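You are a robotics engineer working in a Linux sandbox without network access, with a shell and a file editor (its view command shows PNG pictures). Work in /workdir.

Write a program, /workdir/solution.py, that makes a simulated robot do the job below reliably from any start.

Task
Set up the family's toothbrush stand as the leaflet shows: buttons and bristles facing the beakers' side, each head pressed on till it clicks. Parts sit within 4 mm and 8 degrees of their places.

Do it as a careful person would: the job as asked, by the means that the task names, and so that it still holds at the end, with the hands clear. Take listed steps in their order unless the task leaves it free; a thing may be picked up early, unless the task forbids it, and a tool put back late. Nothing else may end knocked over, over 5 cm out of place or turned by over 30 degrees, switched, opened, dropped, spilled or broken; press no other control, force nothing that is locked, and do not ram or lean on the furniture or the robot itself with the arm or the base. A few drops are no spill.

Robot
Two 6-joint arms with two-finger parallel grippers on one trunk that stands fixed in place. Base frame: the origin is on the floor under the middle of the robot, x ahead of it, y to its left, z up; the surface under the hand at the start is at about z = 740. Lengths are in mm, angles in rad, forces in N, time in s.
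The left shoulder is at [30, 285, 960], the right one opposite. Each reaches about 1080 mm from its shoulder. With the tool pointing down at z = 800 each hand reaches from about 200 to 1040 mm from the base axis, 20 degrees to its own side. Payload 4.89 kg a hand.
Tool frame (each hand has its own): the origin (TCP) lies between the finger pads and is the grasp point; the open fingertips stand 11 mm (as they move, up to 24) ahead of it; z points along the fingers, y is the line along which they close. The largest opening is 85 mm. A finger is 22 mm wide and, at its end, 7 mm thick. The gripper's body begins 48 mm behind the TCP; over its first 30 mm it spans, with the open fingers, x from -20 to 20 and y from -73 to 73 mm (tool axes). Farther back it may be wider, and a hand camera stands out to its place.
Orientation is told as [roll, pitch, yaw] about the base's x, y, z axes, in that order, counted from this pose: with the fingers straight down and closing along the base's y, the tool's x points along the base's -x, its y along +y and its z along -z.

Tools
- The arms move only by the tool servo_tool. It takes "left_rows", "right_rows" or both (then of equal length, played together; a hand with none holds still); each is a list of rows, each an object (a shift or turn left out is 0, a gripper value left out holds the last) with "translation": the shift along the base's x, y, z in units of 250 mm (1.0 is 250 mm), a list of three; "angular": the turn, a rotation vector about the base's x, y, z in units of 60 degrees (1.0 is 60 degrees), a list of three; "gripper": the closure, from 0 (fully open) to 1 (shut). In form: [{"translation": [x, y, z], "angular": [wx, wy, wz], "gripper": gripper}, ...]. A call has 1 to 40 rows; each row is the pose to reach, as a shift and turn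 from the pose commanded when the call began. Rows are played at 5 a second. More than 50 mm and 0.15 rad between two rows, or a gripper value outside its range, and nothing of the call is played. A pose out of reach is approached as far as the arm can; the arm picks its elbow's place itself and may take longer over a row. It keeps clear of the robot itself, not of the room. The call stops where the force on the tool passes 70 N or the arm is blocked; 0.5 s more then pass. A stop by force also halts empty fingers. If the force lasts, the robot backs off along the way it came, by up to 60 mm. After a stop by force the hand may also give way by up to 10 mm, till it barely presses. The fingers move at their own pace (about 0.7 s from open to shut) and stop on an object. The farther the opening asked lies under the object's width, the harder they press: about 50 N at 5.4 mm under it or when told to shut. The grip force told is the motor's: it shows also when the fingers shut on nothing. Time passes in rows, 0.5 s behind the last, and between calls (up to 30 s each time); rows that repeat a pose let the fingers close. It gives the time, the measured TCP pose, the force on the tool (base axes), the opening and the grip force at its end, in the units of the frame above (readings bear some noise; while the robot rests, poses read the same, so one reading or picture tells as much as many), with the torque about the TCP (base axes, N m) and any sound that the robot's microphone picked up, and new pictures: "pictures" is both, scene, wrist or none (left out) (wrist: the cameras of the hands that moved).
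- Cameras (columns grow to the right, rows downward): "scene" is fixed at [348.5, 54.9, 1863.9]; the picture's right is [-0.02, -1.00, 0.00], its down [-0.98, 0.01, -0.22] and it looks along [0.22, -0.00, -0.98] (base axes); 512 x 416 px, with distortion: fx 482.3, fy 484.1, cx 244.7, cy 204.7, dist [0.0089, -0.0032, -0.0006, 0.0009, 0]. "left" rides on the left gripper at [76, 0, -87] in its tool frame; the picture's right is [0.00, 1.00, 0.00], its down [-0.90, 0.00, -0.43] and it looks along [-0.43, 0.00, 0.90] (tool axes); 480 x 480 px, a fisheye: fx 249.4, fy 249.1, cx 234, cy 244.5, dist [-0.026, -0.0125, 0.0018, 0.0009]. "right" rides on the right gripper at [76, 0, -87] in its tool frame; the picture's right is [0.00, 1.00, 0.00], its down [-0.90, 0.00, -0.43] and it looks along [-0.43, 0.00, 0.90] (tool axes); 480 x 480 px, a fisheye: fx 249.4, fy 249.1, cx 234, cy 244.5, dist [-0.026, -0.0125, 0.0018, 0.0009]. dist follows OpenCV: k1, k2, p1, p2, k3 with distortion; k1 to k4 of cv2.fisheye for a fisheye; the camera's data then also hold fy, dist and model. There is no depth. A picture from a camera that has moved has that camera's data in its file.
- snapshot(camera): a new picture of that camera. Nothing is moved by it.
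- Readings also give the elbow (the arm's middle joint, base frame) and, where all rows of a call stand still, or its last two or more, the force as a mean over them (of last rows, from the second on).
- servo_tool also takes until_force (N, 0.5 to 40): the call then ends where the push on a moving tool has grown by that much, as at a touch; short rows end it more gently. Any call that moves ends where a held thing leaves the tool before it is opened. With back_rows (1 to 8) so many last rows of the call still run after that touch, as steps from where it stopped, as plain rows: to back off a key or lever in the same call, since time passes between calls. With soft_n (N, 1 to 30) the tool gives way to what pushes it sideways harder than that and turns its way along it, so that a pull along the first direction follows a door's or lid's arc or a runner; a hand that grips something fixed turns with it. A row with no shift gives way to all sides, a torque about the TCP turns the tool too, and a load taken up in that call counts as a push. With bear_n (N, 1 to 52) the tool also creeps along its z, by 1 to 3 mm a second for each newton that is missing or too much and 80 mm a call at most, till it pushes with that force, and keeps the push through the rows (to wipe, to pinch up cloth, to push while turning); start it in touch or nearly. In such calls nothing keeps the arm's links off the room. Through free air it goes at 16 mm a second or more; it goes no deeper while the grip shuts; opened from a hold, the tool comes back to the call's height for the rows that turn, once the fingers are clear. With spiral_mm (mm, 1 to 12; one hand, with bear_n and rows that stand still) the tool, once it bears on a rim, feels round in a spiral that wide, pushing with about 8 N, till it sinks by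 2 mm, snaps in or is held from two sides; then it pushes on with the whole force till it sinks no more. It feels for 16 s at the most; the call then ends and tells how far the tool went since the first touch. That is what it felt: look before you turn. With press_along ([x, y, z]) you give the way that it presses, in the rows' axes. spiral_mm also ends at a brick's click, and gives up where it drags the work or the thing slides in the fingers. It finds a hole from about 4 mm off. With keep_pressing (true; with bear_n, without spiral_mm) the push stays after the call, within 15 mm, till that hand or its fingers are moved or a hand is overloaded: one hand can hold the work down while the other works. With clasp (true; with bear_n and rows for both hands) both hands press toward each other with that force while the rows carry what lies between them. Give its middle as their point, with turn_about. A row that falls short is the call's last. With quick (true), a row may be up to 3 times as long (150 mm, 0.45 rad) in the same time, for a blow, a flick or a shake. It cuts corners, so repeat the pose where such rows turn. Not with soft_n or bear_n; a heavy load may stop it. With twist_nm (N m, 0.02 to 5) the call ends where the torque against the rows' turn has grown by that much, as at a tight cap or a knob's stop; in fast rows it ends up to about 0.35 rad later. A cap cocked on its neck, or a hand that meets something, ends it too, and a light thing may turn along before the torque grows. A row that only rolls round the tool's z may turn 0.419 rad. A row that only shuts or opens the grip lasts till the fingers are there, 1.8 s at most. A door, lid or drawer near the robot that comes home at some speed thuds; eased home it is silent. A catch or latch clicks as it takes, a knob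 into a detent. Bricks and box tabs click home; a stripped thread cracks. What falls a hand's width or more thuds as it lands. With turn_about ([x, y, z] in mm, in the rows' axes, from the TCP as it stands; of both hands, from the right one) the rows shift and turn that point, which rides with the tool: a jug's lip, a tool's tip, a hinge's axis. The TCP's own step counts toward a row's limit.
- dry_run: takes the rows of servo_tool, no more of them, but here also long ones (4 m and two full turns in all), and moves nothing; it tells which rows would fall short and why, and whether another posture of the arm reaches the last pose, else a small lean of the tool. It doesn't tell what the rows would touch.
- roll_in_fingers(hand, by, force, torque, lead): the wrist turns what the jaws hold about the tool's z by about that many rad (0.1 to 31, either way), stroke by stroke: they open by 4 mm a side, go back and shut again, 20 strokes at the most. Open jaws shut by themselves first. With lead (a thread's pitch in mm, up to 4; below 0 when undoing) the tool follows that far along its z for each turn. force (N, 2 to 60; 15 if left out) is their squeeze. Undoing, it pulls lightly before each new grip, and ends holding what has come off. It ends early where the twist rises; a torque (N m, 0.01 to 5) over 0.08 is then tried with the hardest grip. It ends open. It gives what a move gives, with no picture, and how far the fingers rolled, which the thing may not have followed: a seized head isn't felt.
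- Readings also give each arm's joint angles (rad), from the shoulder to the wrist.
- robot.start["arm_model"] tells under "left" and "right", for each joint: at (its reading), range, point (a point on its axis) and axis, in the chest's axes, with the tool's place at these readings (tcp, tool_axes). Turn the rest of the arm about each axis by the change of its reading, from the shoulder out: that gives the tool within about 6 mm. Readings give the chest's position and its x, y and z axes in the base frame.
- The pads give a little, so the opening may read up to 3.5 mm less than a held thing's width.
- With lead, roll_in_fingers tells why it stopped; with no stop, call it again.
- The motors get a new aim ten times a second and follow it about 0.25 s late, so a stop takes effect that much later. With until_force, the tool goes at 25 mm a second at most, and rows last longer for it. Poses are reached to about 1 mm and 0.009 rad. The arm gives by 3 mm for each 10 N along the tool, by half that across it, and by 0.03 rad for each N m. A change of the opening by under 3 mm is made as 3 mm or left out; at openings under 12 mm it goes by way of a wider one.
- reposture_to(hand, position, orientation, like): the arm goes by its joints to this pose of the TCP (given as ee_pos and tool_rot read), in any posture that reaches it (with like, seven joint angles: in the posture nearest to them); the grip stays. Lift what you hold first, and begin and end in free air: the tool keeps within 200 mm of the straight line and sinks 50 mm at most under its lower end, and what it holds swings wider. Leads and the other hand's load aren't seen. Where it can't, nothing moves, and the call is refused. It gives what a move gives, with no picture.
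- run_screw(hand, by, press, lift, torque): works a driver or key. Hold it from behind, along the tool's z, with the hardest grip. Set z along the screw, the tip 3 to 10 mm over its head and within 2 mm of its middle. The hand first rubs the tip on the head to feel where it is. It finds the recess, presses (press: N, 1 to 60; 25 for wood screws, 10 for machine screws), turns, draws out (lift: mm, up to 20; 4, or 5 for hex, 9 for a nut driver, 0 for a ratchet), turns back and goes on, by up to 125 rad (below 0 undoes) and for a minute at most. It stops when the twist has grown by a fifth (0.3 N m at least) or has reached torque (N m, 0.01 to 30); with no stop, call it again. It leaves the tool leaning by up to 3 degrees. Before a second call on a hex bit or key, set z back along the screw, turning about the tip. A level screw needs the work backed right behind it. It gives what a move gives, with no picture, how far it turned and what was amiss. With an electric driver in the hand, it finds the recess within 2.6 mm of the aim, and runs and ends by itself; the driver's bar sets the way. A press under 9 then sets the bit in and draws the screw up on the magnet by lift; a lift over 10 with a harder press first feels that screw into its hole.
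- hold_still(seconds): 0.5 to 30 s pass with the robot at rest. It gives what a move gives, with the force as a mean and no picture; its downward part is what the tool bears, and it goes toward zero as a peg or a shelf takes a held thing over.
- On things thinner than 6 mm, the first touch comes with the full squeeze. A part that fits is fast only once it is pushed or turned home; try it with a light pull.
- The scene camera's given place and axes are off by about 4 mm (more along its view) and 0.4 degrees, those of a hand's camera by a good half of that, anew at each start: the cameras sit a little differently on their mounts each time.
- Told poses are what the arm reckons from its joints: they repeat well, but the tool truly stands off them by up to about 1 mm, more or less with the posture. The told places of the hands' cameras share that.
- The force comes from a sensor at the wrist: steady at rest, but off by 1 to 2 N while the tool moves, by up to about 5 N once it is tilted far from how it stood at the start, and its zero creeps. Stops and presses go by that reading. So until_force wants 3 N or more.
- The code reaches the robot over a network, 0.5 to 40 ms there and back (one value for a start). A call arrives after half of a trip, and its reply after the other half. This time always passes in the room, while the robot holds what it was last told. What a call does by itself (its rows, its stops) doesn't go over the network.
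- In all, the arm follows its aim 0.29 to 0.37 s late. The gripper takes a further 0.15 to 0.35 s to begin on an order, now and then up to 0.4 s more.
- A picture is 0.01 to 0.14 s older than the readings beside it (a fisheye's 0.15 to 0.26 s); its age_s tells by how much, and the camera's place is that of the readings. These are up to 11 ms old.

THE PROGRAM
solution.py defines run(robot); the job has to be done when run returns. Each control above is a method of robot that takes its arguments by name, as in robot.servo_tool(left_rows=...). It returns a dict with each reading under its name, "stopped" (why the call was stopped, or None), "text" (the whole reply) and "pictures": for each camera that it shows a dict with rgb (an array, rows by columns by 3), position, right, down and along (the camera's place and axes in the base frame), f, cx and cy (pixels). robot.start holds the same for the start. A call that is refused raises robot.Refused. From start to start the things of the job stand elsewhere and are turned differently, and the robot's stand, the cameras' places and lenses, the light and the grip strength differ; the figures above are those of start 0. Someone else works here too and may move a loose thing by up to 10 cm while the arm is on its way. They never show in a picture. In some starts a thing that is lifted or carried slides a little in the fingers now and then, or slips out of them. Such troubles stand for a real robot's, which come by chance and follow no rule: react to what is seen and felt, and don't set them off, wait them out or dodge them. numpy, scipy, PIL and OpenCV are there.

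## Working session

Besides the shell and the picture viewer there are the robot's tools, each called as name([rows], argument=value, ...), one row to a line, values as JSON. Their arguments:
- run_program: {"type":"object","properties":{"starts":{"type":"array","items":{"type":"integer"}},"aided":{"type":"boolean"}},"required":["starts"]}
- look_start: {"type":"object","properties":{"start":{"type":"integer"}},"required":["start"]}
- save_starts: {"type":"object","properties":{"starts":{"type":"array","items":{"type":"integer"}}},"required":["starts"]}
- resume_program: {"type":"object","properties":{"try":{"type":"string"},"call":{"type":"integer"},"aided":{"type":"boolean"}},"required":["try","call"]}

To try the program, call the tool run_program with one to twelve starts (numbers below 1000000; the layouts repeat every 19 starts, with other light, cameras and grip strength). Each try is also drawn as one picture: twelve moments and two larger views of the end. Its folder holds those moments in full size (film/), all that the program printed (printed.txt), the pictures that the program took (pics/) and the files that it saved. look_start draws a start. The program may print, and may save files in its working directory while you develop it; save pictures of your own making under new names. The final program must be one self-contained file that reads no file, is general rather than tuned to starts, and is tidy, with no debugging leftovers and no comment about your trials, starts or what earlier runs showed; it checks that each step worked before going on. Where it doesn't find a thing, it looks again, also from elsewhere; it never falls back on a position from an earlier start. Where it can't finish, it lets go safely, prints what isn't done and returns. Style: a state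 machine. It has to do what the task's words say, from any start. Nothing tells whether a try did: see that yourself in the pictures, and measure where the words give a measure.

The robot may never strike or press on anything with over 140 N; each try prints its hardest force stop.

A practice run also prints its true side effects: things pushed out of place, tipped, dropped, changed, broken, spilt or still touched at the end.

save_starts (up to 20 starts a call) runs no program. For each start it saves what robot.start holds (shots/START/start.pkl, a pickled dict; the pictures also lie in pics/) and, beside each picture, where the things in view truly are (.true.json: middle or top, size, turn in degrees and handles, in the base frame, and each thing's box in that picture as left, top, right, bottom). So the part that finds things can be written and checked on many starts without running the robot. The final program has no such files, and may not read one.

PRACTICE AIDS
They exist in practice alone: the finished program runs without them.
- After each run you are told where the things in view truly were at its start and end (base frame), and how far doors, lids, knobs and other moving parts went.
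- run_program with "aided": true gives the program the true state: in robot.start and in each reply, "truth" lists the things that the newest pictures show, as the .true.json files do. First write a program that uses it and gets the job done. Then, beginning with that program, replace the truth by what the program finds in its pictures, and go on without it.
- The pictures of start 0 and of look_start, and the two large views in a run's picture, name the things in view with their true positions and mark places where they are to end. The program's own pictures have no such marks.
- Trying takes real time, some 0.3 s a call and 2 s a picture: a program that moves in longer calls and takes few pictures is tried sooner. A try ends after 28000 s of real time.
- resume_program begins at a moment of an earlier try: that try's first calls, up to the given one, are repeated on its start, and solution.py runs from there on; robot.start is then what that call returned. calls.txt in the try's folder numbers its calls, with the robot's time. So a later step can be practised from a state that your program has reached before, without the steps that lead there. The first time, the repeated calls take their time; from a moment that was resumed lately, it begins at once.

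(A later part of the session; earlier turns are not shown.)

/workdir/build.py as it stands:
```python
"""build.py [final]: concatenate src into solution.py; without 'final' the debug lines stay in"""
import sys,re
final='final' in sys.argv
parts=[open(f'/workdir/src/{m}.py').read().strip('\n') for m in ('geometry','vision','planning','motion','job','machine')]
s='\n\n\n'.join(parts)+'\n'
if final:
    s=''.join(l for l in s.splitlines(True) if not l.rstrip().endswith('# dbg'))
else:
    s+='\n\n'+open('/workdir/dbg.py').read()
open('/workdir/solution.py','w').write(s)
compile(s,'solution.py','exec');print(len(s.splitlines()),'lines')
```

run_program(starts=[0,1], aided=true)

```text
start 0: the program ran to its end; ended at 831 s after 375 calls; force stops 0; side effects: none; picture: runs/012_start0/film.png
truly, at the start (base frame, mm): toothbrush stand middle [612.0, 58.0, 760.0], turned 129.0 degrees; pink toothbrush handle middle [751.0, 493.0, 819.0], turned -99.0 degrees; pink marker ring middle [734.0, -137.0, 744.0], turned 141.0 degrees; head cover middle [547.0, 361.0, 753.0], turned 25.0 degrees; blue toothbrush handle middle [784.0, 321.0, 819.0], turned -64.0 degrees; blue marker ring middle [571.0, -188.0, 744.0], turned -80.0 degrees; head cover middle [695.0, 267.0, 753.0], turned -77.0 degrees; green toothbrush handle middle [855.0, 312.0, 819.0], turned -106.0 degrees; green marker ring middle [541.0, -253.0, 744.0], turned 99.0 degrees; head cover middle [752.0, 406.0, 753.0], turned 123.0 degrees; purple rinsing beaker middle [548.0, 429.0, 780.0], turned 78.0 degrees; teal rinsing beaker middle [824.0, 171.0, 780.0], turned -137.0 degrees; clear hood middle [499.0, -159.0, 779.0], turned 54.0 degrees; red toothpaste tube middle [534.0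, -300.0, 806.0], turned -10.0 degrees; brush head middle [672.0, -148.0, 788.0], turned -106.0 degrees; brush head middle [659.0, -192.0, 788.0], turned -106.0 degrees
truly, at the end (base frame, mm): toothbrush stand middle [612.0, 58.0, 760.0], turned 129.0 degrees; pink toothbrush handle middle [649.0, -48.0, 827.0], turned 129.0 degrees; pink marker ring middle [650.0, -47.0, 882.0], turned 139.0 degrees; head cover middle [578.0, 47.0, 945.0], turned -49.0 degrees; blue toothbrush handle middle [612.0, -1.0, 827.0], turned 130.0 degrees; blue marker ring middle [612.0, -1.0, 882.0], turned -85.0 degrees; head cover middle [616.0, 3.0, 945.0], turned -50.0 degrees; green toothbrush handle middle [573.0, 45.0, 827.0], turned 129.0 degrees; green marker ring middle [574.0, 45.0, 882.0], turned 100.0 degrees; head cover middle [653.0, -44.0, 945.0], turned 130.0 degrees; purple rinsing beaker middle [701.0, -3.0, 788.0], turned 77.0 degrees; teal rinsing beaker middle [654.0, 56.0, 788.0], turned -140.0 degrees; clear hood middle [579.0, 145.0, 802.0], turned 129.0 degrees; red toothpaste tube middle [519.0, 110.0, 814.0], turned -48.0 degrees; brush head middle [614.0, 1.0, 921.0], turned 129.0 degrees; brush head middle [576.0, 47.0, 921.0], turned 132.0 degrees
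9.8, 144.8, 763.3], 129), ('cover', [652.0, -43.4, 931.9], 130), ('cover', [616.5, 5.1, 931.6], 131), ('cover', [577.5, 48.0, 931.7], 131), ('pink ring', [648.3, -47.2, 878.6], -6), ('blue ring', [613.2, 0.8, 878.5], -6), ('green ring', [572.9, 44.3, 878.4], 11)]
[340] == teal beaker left 0 2.1 20
[343]   refine teal beaker -0.7 -0.6 -0.0 / -0.0 -0.0 1.5 0.91 195
[343]   trim -0.9 -0.2 0.5 / 0.3 -0.2 -0.1 [-0.2 -0.3  0.1]
[346] grip 51.7 17.9 [ 0.2 -1.3  0.8]
[346]   load -0.1 0.1 -0.0 / -0.2 -0.1 0.0 0.84 158
[348]   load 0.5 0.3 -0.7 / -0.2 -4.7 -0.1 0.45 82
[348]   refine stand -0.4 0.3 -0.0 / 0.2 0.2 0.3 0.85 268
[348]   trim -0.1 0.1 -0.3 / 0.1 0.1 0.1 [ 0.2 -0.1 -0.1]
[348]   miss -0.0 0.3 32.8 / 0.3 0.0 -0.4
[350]   insert [0 0] -0.2 of 22.0 [ 0.1 -0.8  0.4]
[352]   verify -4.0 1.4 -0.3 / 1.8 3.7 2.1 0.55 82 heard: snap
[352] == tube left 0 0.1 0
[353]   weak tube 0.37 1.0 0.45 58
[354]   refine tube 1.2 0.8 0.0 / 0.0 -0.0 -5.6 0.5 110
[354]   trim -0.4 0.1 -0.3 / -0.4 -0.3 0.3 [ 0.   0.2 -0.2]
[357] grip 18.7 16.3 [ 0.3 -1.1  0.1]
[357]   load -0.8 0.0 -0.0 / -0.3 -0.0 2.6 0.63 114
[359]   load 1.0 0.1 0.9 / -0.1 1.1 0.2 0.29 53
[359]   refine stand 0.4 -0.5 1.6 / 0.0 0.1 -0.2 0.87 138
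[359]   trim 0.5 -0.3 0.6 / -0.2 0.2 -0.2 [0.3 0.1 0.2]
[359]   miss -0.7 -0.8 29.6 / -0.1 0.2 0.4
[361]   load 0.9 0.1 1.1 / 0.0 1.1 0.1 0.3 53
[361]   refine stand -0.2 0.2 1.4 / 0.0 0.0 -0.0 0.76 136
[361]   trim -0.4 -0.1 -0.6 / 0.1 0.2 0.1 [ 0.2  0.1 -0.2]
[361]   miss -0.2 -0.1 27.8 / -0.1 0.2 -0.1
[363]   insert [0 0] -1.5 of 22.0 [ 0.1 -1.   1.1]
[365]   verify 1.6 -0.7 -9.0 / -0.2 -2.5 3.0 0.19 28 heard: snap
[374] found [('stand', [612.2, 57.3, 741.4], 129), ('rack', [648.8, -237.4, 740.0], 74), ('head', [564.4, 155.2, 769.4], 129), ('head', [587.2, 127.3, 769.4], 129), ('head', [647.7, -47.7, 888.4], 130), ('head', [573.1, 44.1, 888.2], 131), ('head', [612.1, 0.5, 888.1], 131), ('pink handle', [648.6, -48.4, 749.5], 129), ('blue handle', [610.8, -1.8, 749.4], 129), ('green handle', [573.5, 44.6, 749.3], 131), ('purple beaker', [700.6, -3.4, 749.5], -6), ('teal beaker', [653.1, 54.6, 749.4], -6), ('tube', [519.4, 110.6, 749.4], -51), ('hood', [579.6, 144.4, 764.4], 129), ('cover', [651.9, -43.9, 932.8], 130), ('cover', [616.4, 4.6, 932.5], 131), ('cover', [577.3, 47.5, 932.6], 131), ('pink ring', [648.2, -47.6, 879.5], -6), ('blue ring', [613.1, 0.4, 879.4], -6), ('green ring', [572.7, 43.8, 879.3], 11)]
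The toothbrush stand is set up.
[375] t 830.8 cpu 35

start 1: the program ran to its end; ended at 946 s after 427 calls; force stops 0; side effects: none; picture: runs/012_start1/film.png
truly, at the start (base frame, mm): toothbrush stand middle [590.0, 50.0, 760.0], turned 70.0 degrees; pink toothbrush handle middle [734.0, 351.0, 819.0], turned -51.0 degrees; pink marker ring middle [512.0, -439.0, 744.0], turned -62.0 degrees; head cover middle [687.0, 279.0, 753.0], turned -173.0 degrees; blue toothbrush handle middle [742.0, 120.0, 819.0], turned -68.0 degrees; blue marker ring middle [533.0, -148.0, 744.0], turned 156.0 degrees; head cover middle [444.0, 6.0, 753.0], turned -85.0 degrees; green toothbrush handle middle [775.0, 240.0, 819.0], turned -122.0 degrees; green marker ring middle [686.0, -505.0, 744.0], turned 128.0 degrees; head cover middle [697.0, 412.0, 753.0], turned -156.0 degrees; purple rinsing beaker middle [584.0, 331.0, 780.0], turned 101.0 degrees; teal rinsing beaker middle [494.0, 397.0, 780.0], turned -108.0 degrees; clear hood middle [714.0, -282.0, 779.0], turned -150.0 degrees; red toothpaste tube middle [764.0, -73.0, 806.0], turned -147.0 degrees; brush head middle [619.0, -269.0, 788.0], turned -90.0 degrees; brush head middle [619.0, -315.0, 788.0], turned -90.0 degrees
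truly, at the end (base frame, mm): toothbrush stand middle [590.0, 50.0, 760.0], turned 70.0 degrees; pink toothbrush handle middle [518.0, -35.0, 827.0], turned 67.0 degrees; pink marker ring middle [519.0, -35.0, 882.0], turned -82.0 degrees; head cover middle [564.0, 75.0, 945.0], turned -110.0 degrees; blue toothbrush handle middle [539.0, 22.0, 827.0], turned 69.0 degrees; blue marker ring middle [539.0, 22.0, 882.0], turned 158.0 degrees; head cover middle [524.0, -37.0, 945.0], turned -111.0 degrees; green toothbrush handle middle [560.0, 78.0, 827.0], turned 69.0 degrees; green marker ring middle [560.0, 78.0, 882.0], turned 129.0 degrees; head cover middle [544.0, 20.0, 945.0], turned -111.0 degrees; purple rinsing beaker middle [583.0, -57.0, 788.0], turned 111.0 degrees; teal rinsing beaker middle [608.0, 13.0, 788.0], turned -111.0 degrees; clear hood middle [649.0, 122.0, 805.0], turned -110.0 degrees; red toothpaste tube middle [589.0, 158.0, 814.0], turned -114.0 degrees; brush head middle [542.0, 21.0, 921.0], turned 70.0 degrees; brush head middle [562.0, 77.0, 921.0], turned 69.0 degrees
78.1, 876.7], -5)]
[394] == tube right 0 0.4 0
[395]   weak tube 0.26 1.0 0.41 44
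[396]   weak tube 0.35 1.0 0.35 73
[396]   refine tube 0.4 0.1 -0.0 / 0.0 -0.0 -0.0 0.34 72
Approach: the tube can't be made out
[406] found [('stand', [590.5, 50.6, 738.9], 70), ('rack', [621.4, -361.2, 740.0], 90), ('head', [516.9, -34.0, 884.9], 69), ('head', [650.0, 141.5, 768.0], 70), ('head', [637.7, 107.7, 767.7], 70), ('head', [557.3, 78.3, 885.7], 70), ('head', [537.5, 22.7, 885.3], 68), ('pink handle', [518.3, -34.6, 745.7], 69), ('blue handle', [538.7, 22.3, 746.2], 70), ('green handle', [558.6, 78.4, 746.7], 70), ('purple beaker', [583.3, -56.5, 746.3], -5), ('teal beaker', [609.0, 14.0, 746.9], 10), ('tube', [763.9, -73.2, 740.0], 33), ('hood', [648.6, 122.9, 762.9], 70), ('cover', [542.3, 20.6, 929.8], -112), ('cover', [521.7, -36.0, 929.4], 69), ('cover', [561.8, 76.4, 930.2], -110), ('pink ring', [516.6, -33.6, 875.7], -6), ('blue ring', [537.2, 22.5, 876.2], -5), ('green ring', [557.3, 78.3, 876.7], -5)]
[406] == tube left 0 1.3 10
[408]   weak stand 0.52 0.34 0.49 100
[408]   weak tube 0.24 1.0 0.44 100
[408]   refine tube 0.3 0.1 -0.0 / 0.0 0.0 2.3 0.44 100
[408]   trim 1.1 -0.0 -0.0 / -0.1 0.2 0.1 [-0.1 -0.4 -0.1]
[411] grip 19.5 11.9 [-2.7  0.3  0.7]
[411]   load -0.2 0.2 -0.0 / -0.2 0.1 1.1 0.52 105
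[413]   load 0.7 0.5 -0.2 / -0.3 1.0 1.1 0.41 90
[413]   refine stand -0.8 0.1 1.8 / -0.0 -0.0 -0.2 0.93 148
[413]   trim -0.0 -0.0 -0.2 / -0.3 -0.1 0.2 [ 0.1 -0.  -0.1]
[413]   miss 0.1 0.0 29.8 / -0.7 -0.4 0.1
[415]   insert [0 0] -1.6 of 22.0 [-2.7  0.7  2.3]
[417]   verify 0.4 -0.7 -6.1 / -0.5 -1.1 -1.5 0.23 42 
[426] found [('stand', [590.2, 50.2, 741.8], 70), ('rack', [621.4, -361.5, 740.0], 90), ('head', [518.1, -33.6, 889.0], 69), ('head', [650.1, 141.2, 769.8], 70), ('head', [637.7, 107.4, 769.8], 70), ('head', [558.5, 78.6, 888.7], 70), ('head', [538.7, 23.0, 888.9], 68), ('pink handle', [518.1, -35.0, 749.7], 69), ('blue handle', [538.6, 22.0, 749.7], 70), ('green handle', [558.4, 78.0, 749.7], 70), ('purple beaker', [583.1, -56.8, 749.8], -5), ('teal beaker', [608.8, 13.6, 749.8], 10), ('tube', [588.8, 157.2, 749.8], 70), ('hood', [648.6, 122.6, 764.8], 70), ('cover', [544.0, 21.2, 933.3], -112), ('cover', [523.4, -35.4, 933.4], 69), ('cover', [563.5, 77.0, 933.2], -110), ('pink ring', [517.8, -33.3, 879.7], -6), ('blue ring', [538.4, 22.8, 879.7], -5), ('green ring', [558.5, 78.6, 879.7], -5)]
The toothbrush stand is set up.
[427] t 946.4 cpu 34
```

View /workdir/runs/012_start0/film.png

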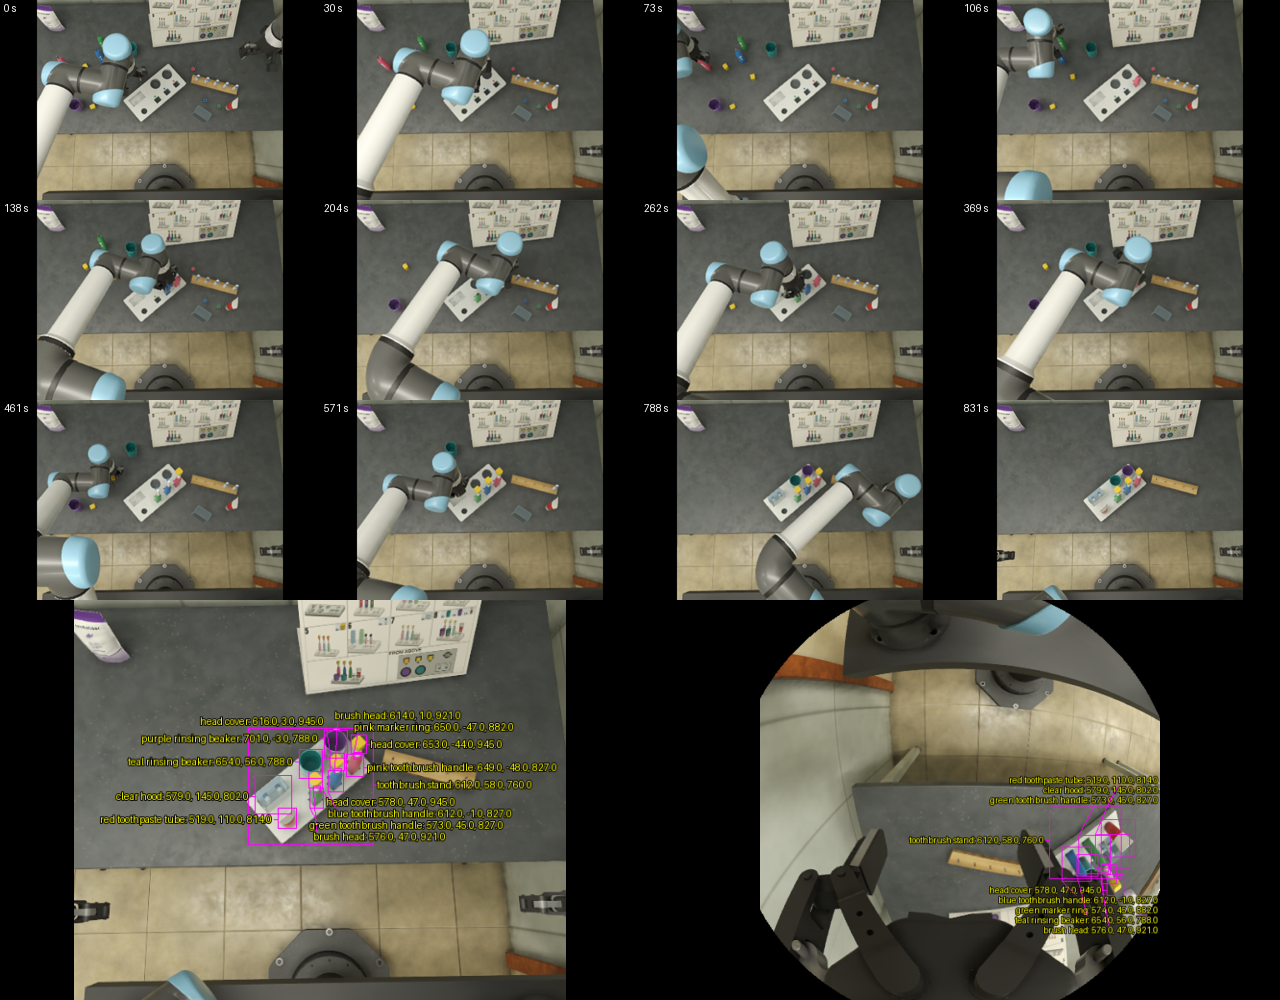

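```bash
cd /workdir; grep -v "found \[" runs/012_start0/printed.txt | cut -c1-130 | head -330
```

```text
[12] calibrated left 0.9 [612.5  58.2] [-0.3  1.7  4.1]
[15] calibrated right 0.84 [612.5  57.5] [ 1.6  2.3 -4.3]
[15] == pink handle left 90 0.3 0
[18]   refine pink handle 0.2 -0.0 0.0 / -0.0 0.0 -0.3 1.0 226
[18]   trim 0.0 -0.1 0.3 / -0.1 -0.0 -0.0 [0.2 0.1 0.2]
[21] grip 27.2 37.8 [ 0.1 -0.6  0.5]
[21]   load 0.3 0.6 0.0 / -0.5 0.1 -0.2 0.98 252
[23]   load -0.2 0.1 0.5 / 0.0 0.1 0.6 0.94 241
[23]   refine stand 0.1 -0.0 0.4 / -0.1 0.0 0.1 0.98 944
[23]   trim 0.3 -0.1 -0.4 / 0.1 -0.0 -0.0 [ 0.1 -0.2 -0.2]
[23]   miss 0.7 -0.6 32.5 / -0.0 -0.4 0.5
[25]   load -0.2 0.0 0.2 / 0.1 -0.2 0.5 0.92 234
[25]   refine stand -0.2 -0.1 0.1 / 0.0 0.0 0.0 0.98 942
[25]   trim 0.2 -0.3 0.1 / 0.0 0.4 -0.0 [ 0.  -0.2  0.1]
[25]   miss 0.4 -0.7 27.3 / -0.3 0.0 0.5
[27]   load 0.1 0.0 -0.1 / 0.0 -0.0 0.1 0.92 238
[27]   refine stand 0.2 -0.1 0.3 / 0.0 0.0 -0.0 0.97 954
[27]   trim -0.3 0.1 -0.1 / -0.1 -0.4 0.0 [ 0.1 -0.6  0.1]
[27]   miss -0.5 1.3 26.6 / 0.4 0.1 0.1
[31]   insert [0 0] -0.2 of 22.0 [ 0.2 -0.5 -0.2]
[33]   verify -0.0 -0.7 -2.2 / -0.9 0.1 0.5 0.94 176 
[33] == blue handle left 90 3.3 20
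[35]   refine blue handle -0.3 -0.1 -0.0 / 0.0 0.0 -2.1 0.99 237
[35]   trim 0.3 -0.8 0.3 / -0.1 0.2 0.1 [0.1 0.3 0. ]
[38] grip 27.2 37.6 [-0.4 -1.2  0.6]
[38]   load 0.4 0.5 0.0 / -0.4 -0.2 -1.5 0.9 255
[40]   load -0.2 0.0 0.1 / -0.3 0.1 0.1 0.73 206
[40]   refine stand -0.2 -0.0 0.3 / -0.0 0.0 0.0 0.96 982
[40]   trim 0.2 -0.4 -0.4 / -0.1 -0.2 -0.5 [ 0.3 -0.1  0.1]
[40]   miss 1.3 -0.3 32.4 / 0.1 -0.4 0.6
[42]   load 0.2 0.0 -0.3 / 0.1 -1.4 0.1 0.7 197
[42]   refine stand -0.0 -0.0 0.5 / -0.0 0.0 -0.0 0.97 1004
[42]   trim -0.0 0.2 -0.0 / 0.1 0.3 0.3 [-0.  -0.1 -0.2]
[42]   miss -0.3 1.9 26.5 / 1.0 0.1 -0.2
[44]   load 0.2 0.0 -0.1 / 0.1 0.0 0.1 0.7 195
[44]   refine stand -0.0 -0.2 0.4 / -0.0 0.0 0.0 0.96 991
[44]   trim 0.4 -0.4 0.1 / 0.0 -0.3 0.2 [-0.  -0.4  0.1]
[44]   miss 0.3 0.6 26.7 / 0.3 0.1 -0.0
[48]   insert [0 0] 20.3 of 22.0 [ 0.4 -0.5  0.4]
[51]   insert [1.3 0. ] 20.2 of 22.0 [ 0.  -0.2  1.4]
[54]   insert [0.  1.3] -1.2 of 22.0 [0.3 0.1 2.4]
[56]   verify -0.1 -0.6 -5.2 / -2.0 0.0 -2.0 0.86 166 
[56] == green handle left 90 3.2 20
[58]   refine green handle -0.2 -0.0 -0.0 / -0.0 -0.0 0.3 0.97 233
[58]   trim -0.2 -0.5 -0.1 / -0.3 0.3 -0.0 [ 0.3 -0.1  0.1]
[61] grip 27.2 37.4 [-0.1 -1.9  0.6]
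[61]   load 0.1 0.6 0.0 / 0.4 -0.1 -0.3 0.93 262
[63]   load -0.3 -0.1 -0.0 / -0.2 0.0 0.1 0.78 222
[63]   refine stand 0.0 0.1 0.3 / 0.0 0.0 0.0 0.96 918
[63]   trim -0.0 -0.2 -0.2 / 0.2 -0.3 -0.0 [ 0.1 -0.3  0. ]
[63]   miss 0.9 0.2 32.2 / 0.2 -0.4 0.0
[65]   load -0.3 0.0 0.3 / 0.0 -0.1 0.1 0.77 218
[65]   refine stand -0.0 0.0 0.3 / -0.1 0.0 -0.0 0.96 927
[65]   trim 0.2 -0.2 0.3 / 0.1 0.2 -0.1 [-0.1 -0.2  0.3]
[65]   miss 0.3 -0.7 27.0 / -0.1 -0.1 0.1
[67]   load 0.1 -0.0 0.0 / 0.0 -0.0 0.1 0.77 217
[67]   refine stand 0.0 0.0 0.3 / -0.1 0.0 -0.0 0.95 926
[67]   trim 0.5 -0.2 -0.1 / 0.0 0.1 -0.1 [-0.1 -0.2  0.3]
[67]   miss 0.3 -0.6 26.8 / -0.1 -0.0 0.2
[71]   insert [0 0] -0.3 of 22.0 [-0.4  0.1  0.5]
[73]   verify 0.4 -0.7 -3.4 / -1.9 -0.3 -2.4 0.83 162 
[73] == pink ring left 0 0.0 0
[75]   refine pink ring 0.1 1.1 0.0 / -0.0 0.0 1.8 1.0 54
[75]   trim 0.1 -1.0 -0.2 / 0.1 -0.0 0.4 [ 0.1 -0.1 -0. ]
[78] grip 16.4 27.6 [ 0.  -0.8  0.7]
[78]   load -0.3 0.3 -0.0 / 0.0 -0.0 0.0 0.89 16
[80]   load -0.1 0.1 0.1 / 0.0 -0.2 -0.0 1.0 25
[80]   refine stand 0.8 -0.4 -0.2 / 0.1 -0.3 0.1 0.79 423
[80]   refine pink handle -0.3 0.1 -0.0 / 0.7 0.2 -0.2 0.9 109
[80]   trim 0.3 0.1 0.3 / -0.2 -0.2 -0.1 [ 0.2 -0.1  0. ]
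[80]   miss -2.4 -2.0 39.8 / 0.8 -1.0 0.1
[82]   load -0.0 0.0 0.1 / 0.0 -0.2 0.0 0.96 24
[82]   refine stand 0.0 0.1 -0.5 / 0.1 -0.3 -0.0 0.78 416
[82]   refine pink handle -0.1 0.2 -0.0 / 0.1 0.0 -0.2 0.87 108
[82]   trim -0.3 -0.2 0.1 / 0.1 0.3 -0.1 [ 0.3  0.5 -0.2]
[82]   miss 0.4 0.0 34.3 / -0.1 0.1 0.3
[84]   insert [0 0] 1.3 of 29.0 [-0.2 -0.1  0.5]
[86]   verify -1.1 -0.1 0.4 / 0.5 0.1 1.1 0.47 21 
[86] == blue ring left 0 0.0 0
[88]   refine blue ring 0.5 0.2 0.0 / 0.0 -0.0 1.4 1.0 54
[88]   trim 0.1 -0.8 -0.2 / 0.1 0.0 0.2 [ 0.2  0.  -0.4]
[91] grip 16.7 29.8 [ 0.  -0.7  0.4]
[91]   load -0.0 0.5 0.0 / 0.0 -0.0 0.0 0.92 24
[93]   load 0.1 -0.0 -0.4 / -0.0 -0.2 0.0 1.0 27
[93]   refine stand -0.7 0.1 0.4 / -0.1 0.0 -0.2 0.95 659
[93]   refine blue handle -0.2 0.4 -0.0 / 0.3 -0.5 -0.3 0.97 118
[93]   trim 0.3 0.3 0.2 / -0.1 -0.2 -0.3 [-0.   0.1 -0.1]
[93]   miss -0.4 0.9 37.4 / -0.3 -0.8 0.8
[95]   load 0.0 -0.0 -0.1 / 0.0 -0.1 0.0 1.0 26
[95]   refine stand 0.3 0.1 0.2 / -0.1 0.0 0.0 0.96 683
[95]   refine blue handle -0.2 0.2 -0.0 / 0.0 -0.1 -0.4 0.93 114
[95]   trim -0.1 0.3 -0.4 / 0.2 0.2 0.2 [ 0.3 -0.1  0.1]
[95]   miss 0.4 0.3 34.5 / -0.1 0.1 0.2
[97]   insert [0 0] -0.4 of 29.0 [-0.2 -0.8  1.4]
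[99]   verify 0.4 0.4 -0.5 / 0.2 -0.2 -0.3 0.77 23 
[99] == green ring left 0 3.8 20
[101]   refine green ring 0.3 0.0 0.0 / 0.0 -0.0 0.0 1.0 57
[101]   trim 0.4 0.7 0.6 / 0.2 -0.0 -0.2 [ 0.3 -0.2  0.2]
[104] grip 15.7 23.1 [ 0.2 -0.4  0.4]
[104]   load -0.7 0.3 -0.0 / -0.0 0.0 -0.0 0.61 19
[106]   load 0.2 0.2 0.0 / 0.0 1.6 -0.0 1.0 31
[106]   refine stand -0.2 0.1 0.2 / -0.0 0.0 0.0 0.98 747
[106]   refine green handle -0.2 -0.0 -0.0 / -0.2 -0.0 1.0 0.85 166
[106]   trim -0.0 -0.3 -0.3 / -0.1 0.2 0.3 [ 0.4 -0.2  0.4]
[106]   miss 0.4 0.7 39.4 / 1.0 -1.3 -1.3
[108]   load 0.1 0.1 0.0 / 0.0 0.8 -0.0 0.97 30
[108]   refine stand -0.0 -0.2 0.4 / -0.0 -0.0 -0.0 0.97 790
[108]   refine green handle 0.1 -0.1 -0.0 / -0.1 -0.1 0.1 0.82 166
[108]   trim 0.3 -0.1 -0.7 / 0.0 -0.4 -0.2 [ 0.1 -0.3 -0. ]
[108]   miss -0.0 0.6 34.4 / 0.2 -0.2 0.1
[110]   load 0.1 0.0 -0.0 / 0.0 0.6 -0.0 0.97 30
[110]   refine stand -0.1 0.0 0.2 / -0.0 -0.0 0.0 0.98 781
[110]   refine green handle 0.0 -0.1 -0.0 / -0.1 -0.0 0.3 0.82 166
[110]   trim -0.2 0.1 0.9 / -0.0 0.3 -0.1 [-0.1 -0.3  0.1]
[110]   miss 0.0 -0.2 33.4 / 0.5 -0.5 -0.2
[112]   insert [0 0] 0.1 of 29.0 [-0.1 -0.4  0.6]
[114]   verify 0.1 0.1 -0.6 / 0.6 0.6 1.3 0.82 23 
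[114] == head on the pink handle left 90 0.6 0
[116]   refine rack 1.3 -0.1 0.0 / 0.0 -0.0 0.0 1.0 214
[116]   refine head 0.5 0.1 -0.0 / 0.0 0.0 -2.4 0.84 100
[116]   trim -0.2 -0.1 -0.2 / 0.2 -0.0 -0.1 [ 0.2  0.1 -0.1]
[119] grip 13.1 29.8 [ 0.2 -1.   0.3]
[119]   load 0.2 0.1 -0.0 / -0.0 -0.2 -0.0 0.79 78
[121]   load -0.1 -0.1 1.0 / -0.1 0.1 0.0 0.68 67
[121]   refine stand 0.0 0.3 0.0 / 0.0 -0.1 -0.0 0.94 530
[121]   refine pink handle 0.4 0.2 -0.0 / -0.7 -0.0 0.1 0.89 85
[121]   trim 0.2 0.4 0.2 / 0.0 -0.1 0.0 [-0.1 -0.2  0.1]
[121]   miss -0.3 -3.1 31.0 / 0.4 -0.1 -0.1
[123]   load -0.2 0.0 0.2 / -0.0 -0.1 0.0 0.69 68
[123]   refine stand 0.3 -0.0 -0.2 / 0.0 -0.1 0.0 0.94 557
[123]   refine pink handle 0.1 -0.2 -0.0 / 0.2 -0.0 0.2 0.99 103
[123]   trim 0.4 -0.5 0.5 / -0.2 -0.1 0.0 [ 0.1 -0.4  0.2]
[123]   miss 0.1 0.6 24.9 / -0.1 0.2 -0.2
[125]   insert [0 0] 15.1 of 20.0 [-0.3 -1.2  0. ]
[126]   press 15.0 [-0.6 -0.8  7.5] 
[127]   press 9.0 [-0.4 -0.6  6.7] 
[128]   press 7.8 [ 0.  -0.6 13.6] 
[129]   press 5.8 [ 0.6  0.1 18.8] 
[130]   press 1.6 [ 0.7  0.3 21.7] 
[131]   press 1.6 [ 0.9  0.6 29.6] 
[132]   press -3.1 [ 1.3  0.5 31.2] 
[133]   press -7.4 [ 0.7  0.5 30.9] 
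[134]   press -15.3 [ 0.5  1.1 27.4] heard: snap
[135]   ease -15.1 [ 1.2 -0.6  4.7]
[136]   ease -15.0 [ 1.  -1.   0.9]
[138]   verify -0.6 1.5 0.3 / 1.4 -0.4 -0.6 0.69 91 heard: snap
[138] == head on the blue handle left 90 0.6 0
[140]   refine rack 0.0 -0.1 0.0 / 0.0 -0.0 0.0 1.0 209
[140]   refine head 0.6 0.1 -0.0 / 0.0 0.0 1.8 0.89 104
[140]   trim -0.1 -0.8 -0.6 / -0.0 0.1 0.1 [ 0.2  0.1 -0. ]
[143] grip 13.1 49.9 [-0.1 -1.4  0.6]
[143]   load 0.3 0.2 -0.0 / 0.0 -0.2 -0.1 0.81 80
[145]   load -0.2 -0.0 0.4 / -0.2 -0.2 0.0 0.72 72
[145]   refine stand -0.4 0.3 0.4 / 0.0 -0.0 -0.1 0.95 557
[145]   refine blue handle 0.8 0.1 -0.0 / -0.4 0.1 0.3 0.86 84
[145]   trim -0.0 0.1 0.1 / -0.0 0.1 0.1 [ 0.2 -0.3 -0.2]
[145]   miss -1.0 -1.9 29.7 / 0.4 -0.1 -0.3
[147]   load -0.2 0.1 0.3 / -0.1 -0.1 -0.0 0.7 69
[147]   refine stand 0.3 0.1 0.3 / 0.0 -0.0 0.0 0.94 571
[147]   refine blue handle 0.2 0.2 -0.0 / -0.1 -0.2 0.2 0.85 88
[147]   trim 0.0 -0.1 -0.1 / 0.5 -0.1 0.3 [ 0.4 -0.  -0.2]
[147]   miss 0.7 -0.4 25.3 / 0.3 -0.4 -0.5
[149]   load -0.2 0.1 0.4 / -0.1 -0.0 -0.0 0.72 71
[149]   refine stand -0.1 -0.2 0.4 / -0.0 -0.0 -0.0 0.97 594
[149]   refine blue handle 0.1 0.2 -0.0 / -0.2 -0.2 0.0 0.93 74
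[149]   trim -0.2 -0.1 0.0 / 0.1 0.1 -0.0 [ 0.2 -0.2 -0.1]
[149]   miss 0.5 -0.9 25.3 / 0.2 -0.0 0.0
[153]   insert [0 0] 13.5 of 20.0 [ 0.5 -1.1  0. ]
[154]   press 13.4 [ 0.  -0.2  7.6] 
[155]   press 7.7 [-1.1 -0.3  7.1] 
[156]   press 6.5 [-0.5 -0.1 13.8] 
[157]   press 5.4 [-0.7  0.7 21. ] 
[158]   press 0.2 [ 0.1  0.2 20.3] heard: snap
[159]   ease 0.3 [ 0.9 -0.8  3.6]
[161]   verify 0.6 -1.7 -4.2 / -0.9 -0.5 1.0 0.89 85 heard: snap
[161] == head on the green handle left 90 0.3 0
[163]   refine rack -0.0 0.1 -0.0 / -0.0 -0.0 -0.0 1.0 240
[163]   refine head 0.6 0.0 -0.0 / 0.0 0.0 0.1 0.86 102
[163]   trim -0.2 -0.1 -0.8 / -0.3 -0.1 -0.2 [ 0.3 -0.1  0.1]
[166] grip 13.1 49.4 [-0.3 -1.   0.5]
[166]   load 0.6 -0.1 -0.0 / -0.1 -0.2 -0.4 0.81 80
[168]   load -0.2 -0.1 1.0 / -0.3 0.4 -0.0 0.69 69
[168]   refine stand -0.0 -0.3 0.5 / -0.0 -0.0 0.0 0.93 580
[168]   refine green handle 0.3 0.0 -0.0 / -0.1 -0.3 0.1 0.86 86
[168]   trim 0.7 -0.2 -0.6 / -0.2 0.0 0.1 [-0.1 -0.4  0.1]
[168]   miss 1.1 -1.1 31.4 / -0.1 0.2 -0.2
[170]   load -0.2 0.1 0.3 / -0.2 -0.1 -0.0 0.68 69
[170]   refine stand -0.0 0.1 0.4 / -0.0 -0.0 -0.0 0.94 584
[170]   refine green handle -0.2 0.0 -0.0 / 0.0 -0.1 0.0 0.85 88
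[170]   trim 0.3 -0.5 0.3 / -0.2 0.0 0.2 [-0.1 -0.4 -0.1]
[170]   miss 0.7 -0.3 25.0 / 0.0 0.1 -0.2
[172]   load -0.2 0.1 0.3 / -0.1 -0.2 -0.0 0.7 69
[172]   refine stand -0.1 -0.1 0.2 / -0.0 -0.0 -0.0 0.94 585
[172]   refine green handle 0.0 -0.0 -0.0 / 0.1 0.1 0.1 0.83 85
[172]   trim -0.4 0.1 0.2 / 0.3 0.3 -0.3 [-0.  -0.3  0.1]
[172]   miss 0.1 0.2 25.2 / -0.2 -0.5 0.2
[174]   insert [0 0] 14.9 of 20.0 [ 0.3 -1.3  0.8]
[175]   press 14.8 [-0.3 -0.7  8.6] 
[176]   press 8.9 [ 0.3 -0.5  6.6] 
[177]   press 7.7 [ 0.   0.2 14.7] 
[178]   press 6.5 [-0.3  0.1 23.1] 
[179]   press 4.9 [ 0.6  0.3 28.9] 
[180]   press 0.8 [ 1.7  1.  30.7] 
[181]   press -4.2 [ 1.2  0.8 31.1] 
[182]   press -11.7 [ 0.3  1.  25.9] heard: snap
[183]   ease -11.5 [ 1.1 -0.1  2.6]
[185]   verify 0.6 -0.0 -2.4 / 1.0 -0.9 1.2 0.69 77 heard: snap
[185] == cover on the pink handle left 90 0.0 0
[187]   refine cover 0.2 0.0 -0.0 / -0.0 -0.0 -0.1 1.0 100
[187]   trim 0.1 -0.5 -0.8 / 0.1 -0.2 0.2 [ 0.2  0.2 -0.1]
[190] grip 20.9 23.2 [-0.1 -0.8  0.8]
[190]   load 0.1 0.5 0.0 / 0.0 0.0 -0.1 1.0 37
[192]   load 0.1 0.0 -0.0 / 0.0 -0.4 -0.2 1.0 37
[192]   refine stand 0.2 -0.2 -0.3 / 0.1 -0.2 0.1 0.79 315
[192]   refine pink handle 0.1 0.0 -0.0 / 0.1 0.1 -0.0 0.97 72
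[192]   refine head 0.1 0.4 -0.1 / -0.2 0.1 0.0 0.71 67
[192]   trim 0.5 -0.4 0.2 / -0.0 -0.1 -0.2 [-0.1  0.2  0.3]
[192]   miss -0.2 0.8 35.2 / -0.7 -0.2 -0.1
[194]   load 0.1 -0.0 -0.1 / 0.0 -0.2 -0.2 1.0 35
[194]   refine stand 0.3 -0.6 -0.4 / 0.1 -0.3 0.2 0.77 295
[194]   refine pink handle 0.0 0.3 -0.0 / -0.7 0.1 -0.0 0.96 77
[194]   refine head 0.1 -0.2 0.1 / 0.6 -0.1 0.4 0.8 76
[194]   trim -0.5 0.1 -0.1 / -0.1 0.0 0.1 [ 0.  -0.  -0.4]
[194]   miss 0.0 -1.4 29.6 / -0.2 -0.0 -0.9
[196]   load 0.0 0.0 -0.1 / 0.0 -0.1 -0.1 0.92 33
[196]   refine stand -0.4 0.3 -0.3 / 0.1 -0.3 -0.2 0.73 291
[196]   refine pink handle -0.1 0.0 -0.0 / 0.4 -0.1 0.0 0.97 72
[196]   refine head -0.0 0.2 -0.1 / -0.0 0.0 0.1 0.86 80
[196]   trim 0.4 -0.4 0.1 / -0.0 -0.2 -0.1 [0.1 0.3 0. ]
[196]   miss -0.1 0.7 29.2 / -0.6 -0.1 0.1
[200]   insert [0 0] 0.2 of 24.5 [-0.1 -1.2  1. ]
[202]   verify 0.3 0.2 0.0 / 1.1 -0.1 1.0 0.95 95 heard: snap
[202] == cover on the blue handle left 90 0.1 0
[204]   refine cover 0.1 0.1 0.0 / -0.0 -0.0 -1.5 1.0 100
[204]   trim -0.2 0.7 0.2 / -0.0 0.2 -0.2 [ 0.1 -0.1 -0. ]
[207] grip 20.9 23.4 [ 0.3 -0.7  0.2]
[207]   load 0.2 0.6 -0.0 / 0.0 -0.0 0.1 1.0 37
[209]   load 0.1 -0.0 -0.1 / 0.0 -0.6 0.0 1.0 37
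[209]   refine stand 0.3 0.3 -0.0 / -0.0 -0.3 -0.2 0.8 327
[209]   refine blue handle -0.4 -0.3 -0.0 / 0.9 0.6 0.0 0.95 69
[209]   refine head 0.6 0.2 -0.0 / -0.0 0.2 0.6 0.59 54
[209]   trim 0.3 -0.3 -0.5 / 0.1 -0.3 0.3 [ 0.1  0.3 -0.1]
[209]   miss -3.0 2.6 34.8 / -1.7 -0.5 -0.8
[211]   load 0.0 -0.0 -0.2 / 0.0 -0.3 -0.0 1.0 37
[211]   refine stand 0.0 -0.5 -0.6 / -0.1 -0.4 0.1 0.8 316
[211]   refine blue handle -0.2 -0.2 -0.0 / 0.5 0.2 0.0 0.91 68
[211]   refine head 0.0 0.3 -0.1 / -0.3 -0.0 0.7 0.4 35
[211]   trim -0.3 -0.1 0.4 / 0.1 0.2 -0.2 [-0.2  0.2 -0.1]
[211]   miss -0.3 1.5 29.7 / -0.3 -0.0 -0.7
[213]   load 0.0 0.0 -0.1 / 0.0 -0.2 -0.0 0.97 37
[213]   refine stand 0.0 0.1 -0.3 / -0.1 -0.4 -0.1 0.77 305
[213]   refine blue handle -0.1 -0.1 -0.0 / 0.2 0.1 -0.0 0.91 68
[213]   refine head 0.1 0.4 -0.1 / -0.3 0.1 0.7 0.45 41
[213]   trim 0.1 -0.1 -0.2 / -0.4 0.1 0.1 [-0.2  0.2 -0. ]
[213]   miss -0.8 0.0 29.4 / -0.0 -0.6 -0.7
[217]   insert [0 0] 24.3 of 24.5 [ 0.  -1.1  0.8]
[220]   insert [1.3 0. ] 24.4 of 24.5 [-0.1 -1.2  1.2]
[223]   insert [0.  1.3] 24.4 of 24.5 [ 0.1 -0.9  1.1]
[226]   insert [-1.3  0. ] 24.3 of 24.5 [ 0.  -1.3  1.3]
[229]   insert [-0.  -1.3] 24.2 of 24.5 [-0.2 -1.2  0.8]
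[232]   insert [2.4 0. ] 24.2 of 24.5 [-0.2 -1.1  0.9]
[235]   insert [1.7 1.7] 23.4 of 24.5 [ 0.4 -1.   0.7]
[238]   insert [0.  2.4] 0.4 of 24.5 [ 0.1 -0.8  0.9]
[240]   verify 0.9 1.3 -1.9 / -0.2 -0.4 -1.2 1.0 98 heard: snap
[240] == cover on the green handle left 90 0.2 0
[242]   refine cover 0.1 0.6 -0.0 / 0.0 -0.0 -0.7 1.0 93
[242]   trim 1.8 -0.3 0.1 / 0.3 0.0 0.1 [ 0.3 -0.1  0.1]
[245] grip 20.9 23.5 [-0.2 -0.9  0.2]
[245]   load -0.4 0.2 0.0 / 0.0 -0.0 -0.3 1.0 16
[247]   load 0.1 0.0 -0.1 / 0.0 -0.3 -0.0 0.95 35
[247]   refine stand -0.4 0.4 0.3 / -0.0 -0.0 -0.0 0.96 554
[247]   refine green handle -0.1 0.1 -0.0 / -0.3 0.1 0.1 0.87 83
[247]   refine head 0.2 -0.2 -0.1 / 0.0 0.1 1.0 0.67 44
[247]   trim 0.3 0.1 -0.0 / 0.2 0.0 -0.0 [-0.1 -0.3  0.3]
[247]   miss -1.5 -1.5 33.8 / 0.6 -0.5 -1.1
[249]   load 0.0 0.0 -0.0 / -0.0 -0.2 0.0 0.81 30
[249]   refine stand 0.0 0.1 0.4 / -0.1 -0.0 -0.0 0.96 581
[249]   refine green handle -0.2 -0.1 -0.0 / 0.3 0.1 -0.0 0.85 85
[249]   refine head -0.2 -0.3 -0.1 / 0.6 -0.2 -0.6 0.91 59
[249]   trim 0.2 0.3 0.2 / -0.2 0.1 0.1 [-0.  -0.3 -0.1]
[249]   miss -0.4 1.8 29.4 / -0.7 0.2 0.6
[251]   load 0.1 -0.0 -0.1 / -0.0 -0.4 0.0 0.97 36
[251]   refine stand -0.0 0.3 0.4 / -0.0 -0.0 -0.0 0.96 576
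[251]   refine green handle -0.1 0.0 -0.0 / 0.0 0.1 0.0 0.89 88
[251]   refine head -0.1 -0.0 -0.0 / 0.1 -0.1 -0.1 0.92 58
[251]   trim -0.2 -0.3 -0.1 / 0.1 -0.1 -0.1 [ 0.  -0.3 -0.2]
[251]   miss 0.4 0.6 29.5 / 0.4 -0.1 0.3
[255]   insert [0 0] -0.5 of 24.5 [-0.3 -0.9  0.8]
[257]   verify -0.7 0.3 -0.3 / 1.0 -0.1 -0.2 1.0 100 heard: snap
[257] == spare head 1 left 90 1.6 10
[259]   refine rack -0.3 -0.1 0.0 / 0.0 -0.0 0.0 1.0 276
[259]   refine head 0.2 0.2 -0.0 / 0.0 0.0 -2.4 0.86 121
[259]   trim -0.4 -0.6 0.4 / -0.5 -0.1 0.1 [-0.1  0.2 -0.3]
[262] grip 13.1 49.8 [ 0.2 -1.1  0.1]
[262]   load 0.5 0.2 -0.0 / -0.1 -0.2 0.0 0.8 93
[264]   load -0.0 -0.0 -0.2 / -0.1 1.3 -0.0 0.16 19
[264]   refine stand 0.0 -0.1 0.5 / 0.1 0.0 0.0 0.76 614
[264]   trim 0.0 -0.4 -0.5 / 0.3 0.1 0.1 [-0.  -0.3  0.1]
[264]   miss 0.7 -0.2 23.4 / -0.3 -0.3 -0.1
[266]   load -0.2 0.0 0.4 / -0.1 1.0 -0.1 0.15 18
[266]   refine stand -0.3 -0.1 0.4 / 0.0 0.1 0.0 0.76 626
[266]   trim 0.1 -0.1 0.7 / -0.0 -0.1 0.2 [ 0.1 -0.3 -0.1]
[266]   miss 0.4 0.2 17.4 / 0.1 -0.0 -0.2
[268]   insert [0 0] 4.9 of 13.0 [-0.6 -1.8 -3.7]
[269]   press 3.8 [-2.2 -0.6  4.9] 
[270]   press 0.2 [-3.1  0.4  8.4] 
[271]   press -1.5 [-2.5  0.4 15.2] 
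[272]   press -3.9 [-0.1  0.3 15. ] 
[273]   press -5.3 [-2.6  0.9 16.8] heard: snap
[274]   ease -5.3 [ 2.3 -0.8 -0.5]
[276]   verify -0.2 0.7 -2.9 / 1.9 -0.5 -1.2 0.37 43 heard: snap
[276] == spare head 2 right 270 4.0 0
[278]   weak tube 0.19 1.0 0.52 57
[279]   weak tube 0.14 0.59 0.56 70
[279]   refine rack -1.0 -0.6 -0.0 / 0.0 0.0 -0.2 0.99 259
[279]   refine head -0.2 -0.2 0.0 / -0.0 0.0 0.5 0.72 97
[279]   trim 0.5 0.3 -0.1 / -0.1 0.0 0.0 [-0.2 -0.   0. ]
[282] grip 13.1 49.2 [ 0.4 -0.3 -0.6]
[282]   load -0.3 0.5 0.0 / 0.1 0.0 -0.2 0.61 60
[284]   load -0.1 -0.0 -0.5 / 0.0 0.5 -0.1 0.12 12
[284]   refine stand 0.0 0.8 -0.1 / -0.0 -0.0 -0.1 0.97 680
[284]   trim -0.1 0.8 0.3 / 0.1 0.2 -0.2 [ 0.4 -0.   0.2]
[284]   miss 1.0 -0.4 23.1 / 0.3 0.0 0.3
[286]   load -0.0 -0.3 -0.4 / -0.0 0.2 -0.1 0.12 13
[286]   refine stand -0.3 -0.1 -0.0 / -0.0 -0.0 -0.0 0.98 678
[286]   trim -0.0 0.0 -0.1 / 0.0 0.3 0.2 [ 0.1  0.2 -0.1]
[286]   miss 0.2 0.4 18.0 / 0.3 0.0 -0.2
[288]   insert [0 0] 6.5 of 13.0 [ 0.6  0.7 -1.4]
[289]   press 6.3 [-0.8 -0.3  6.5] 
[290]   press 1.2 [-0.9 -1.1  7. ] 
```

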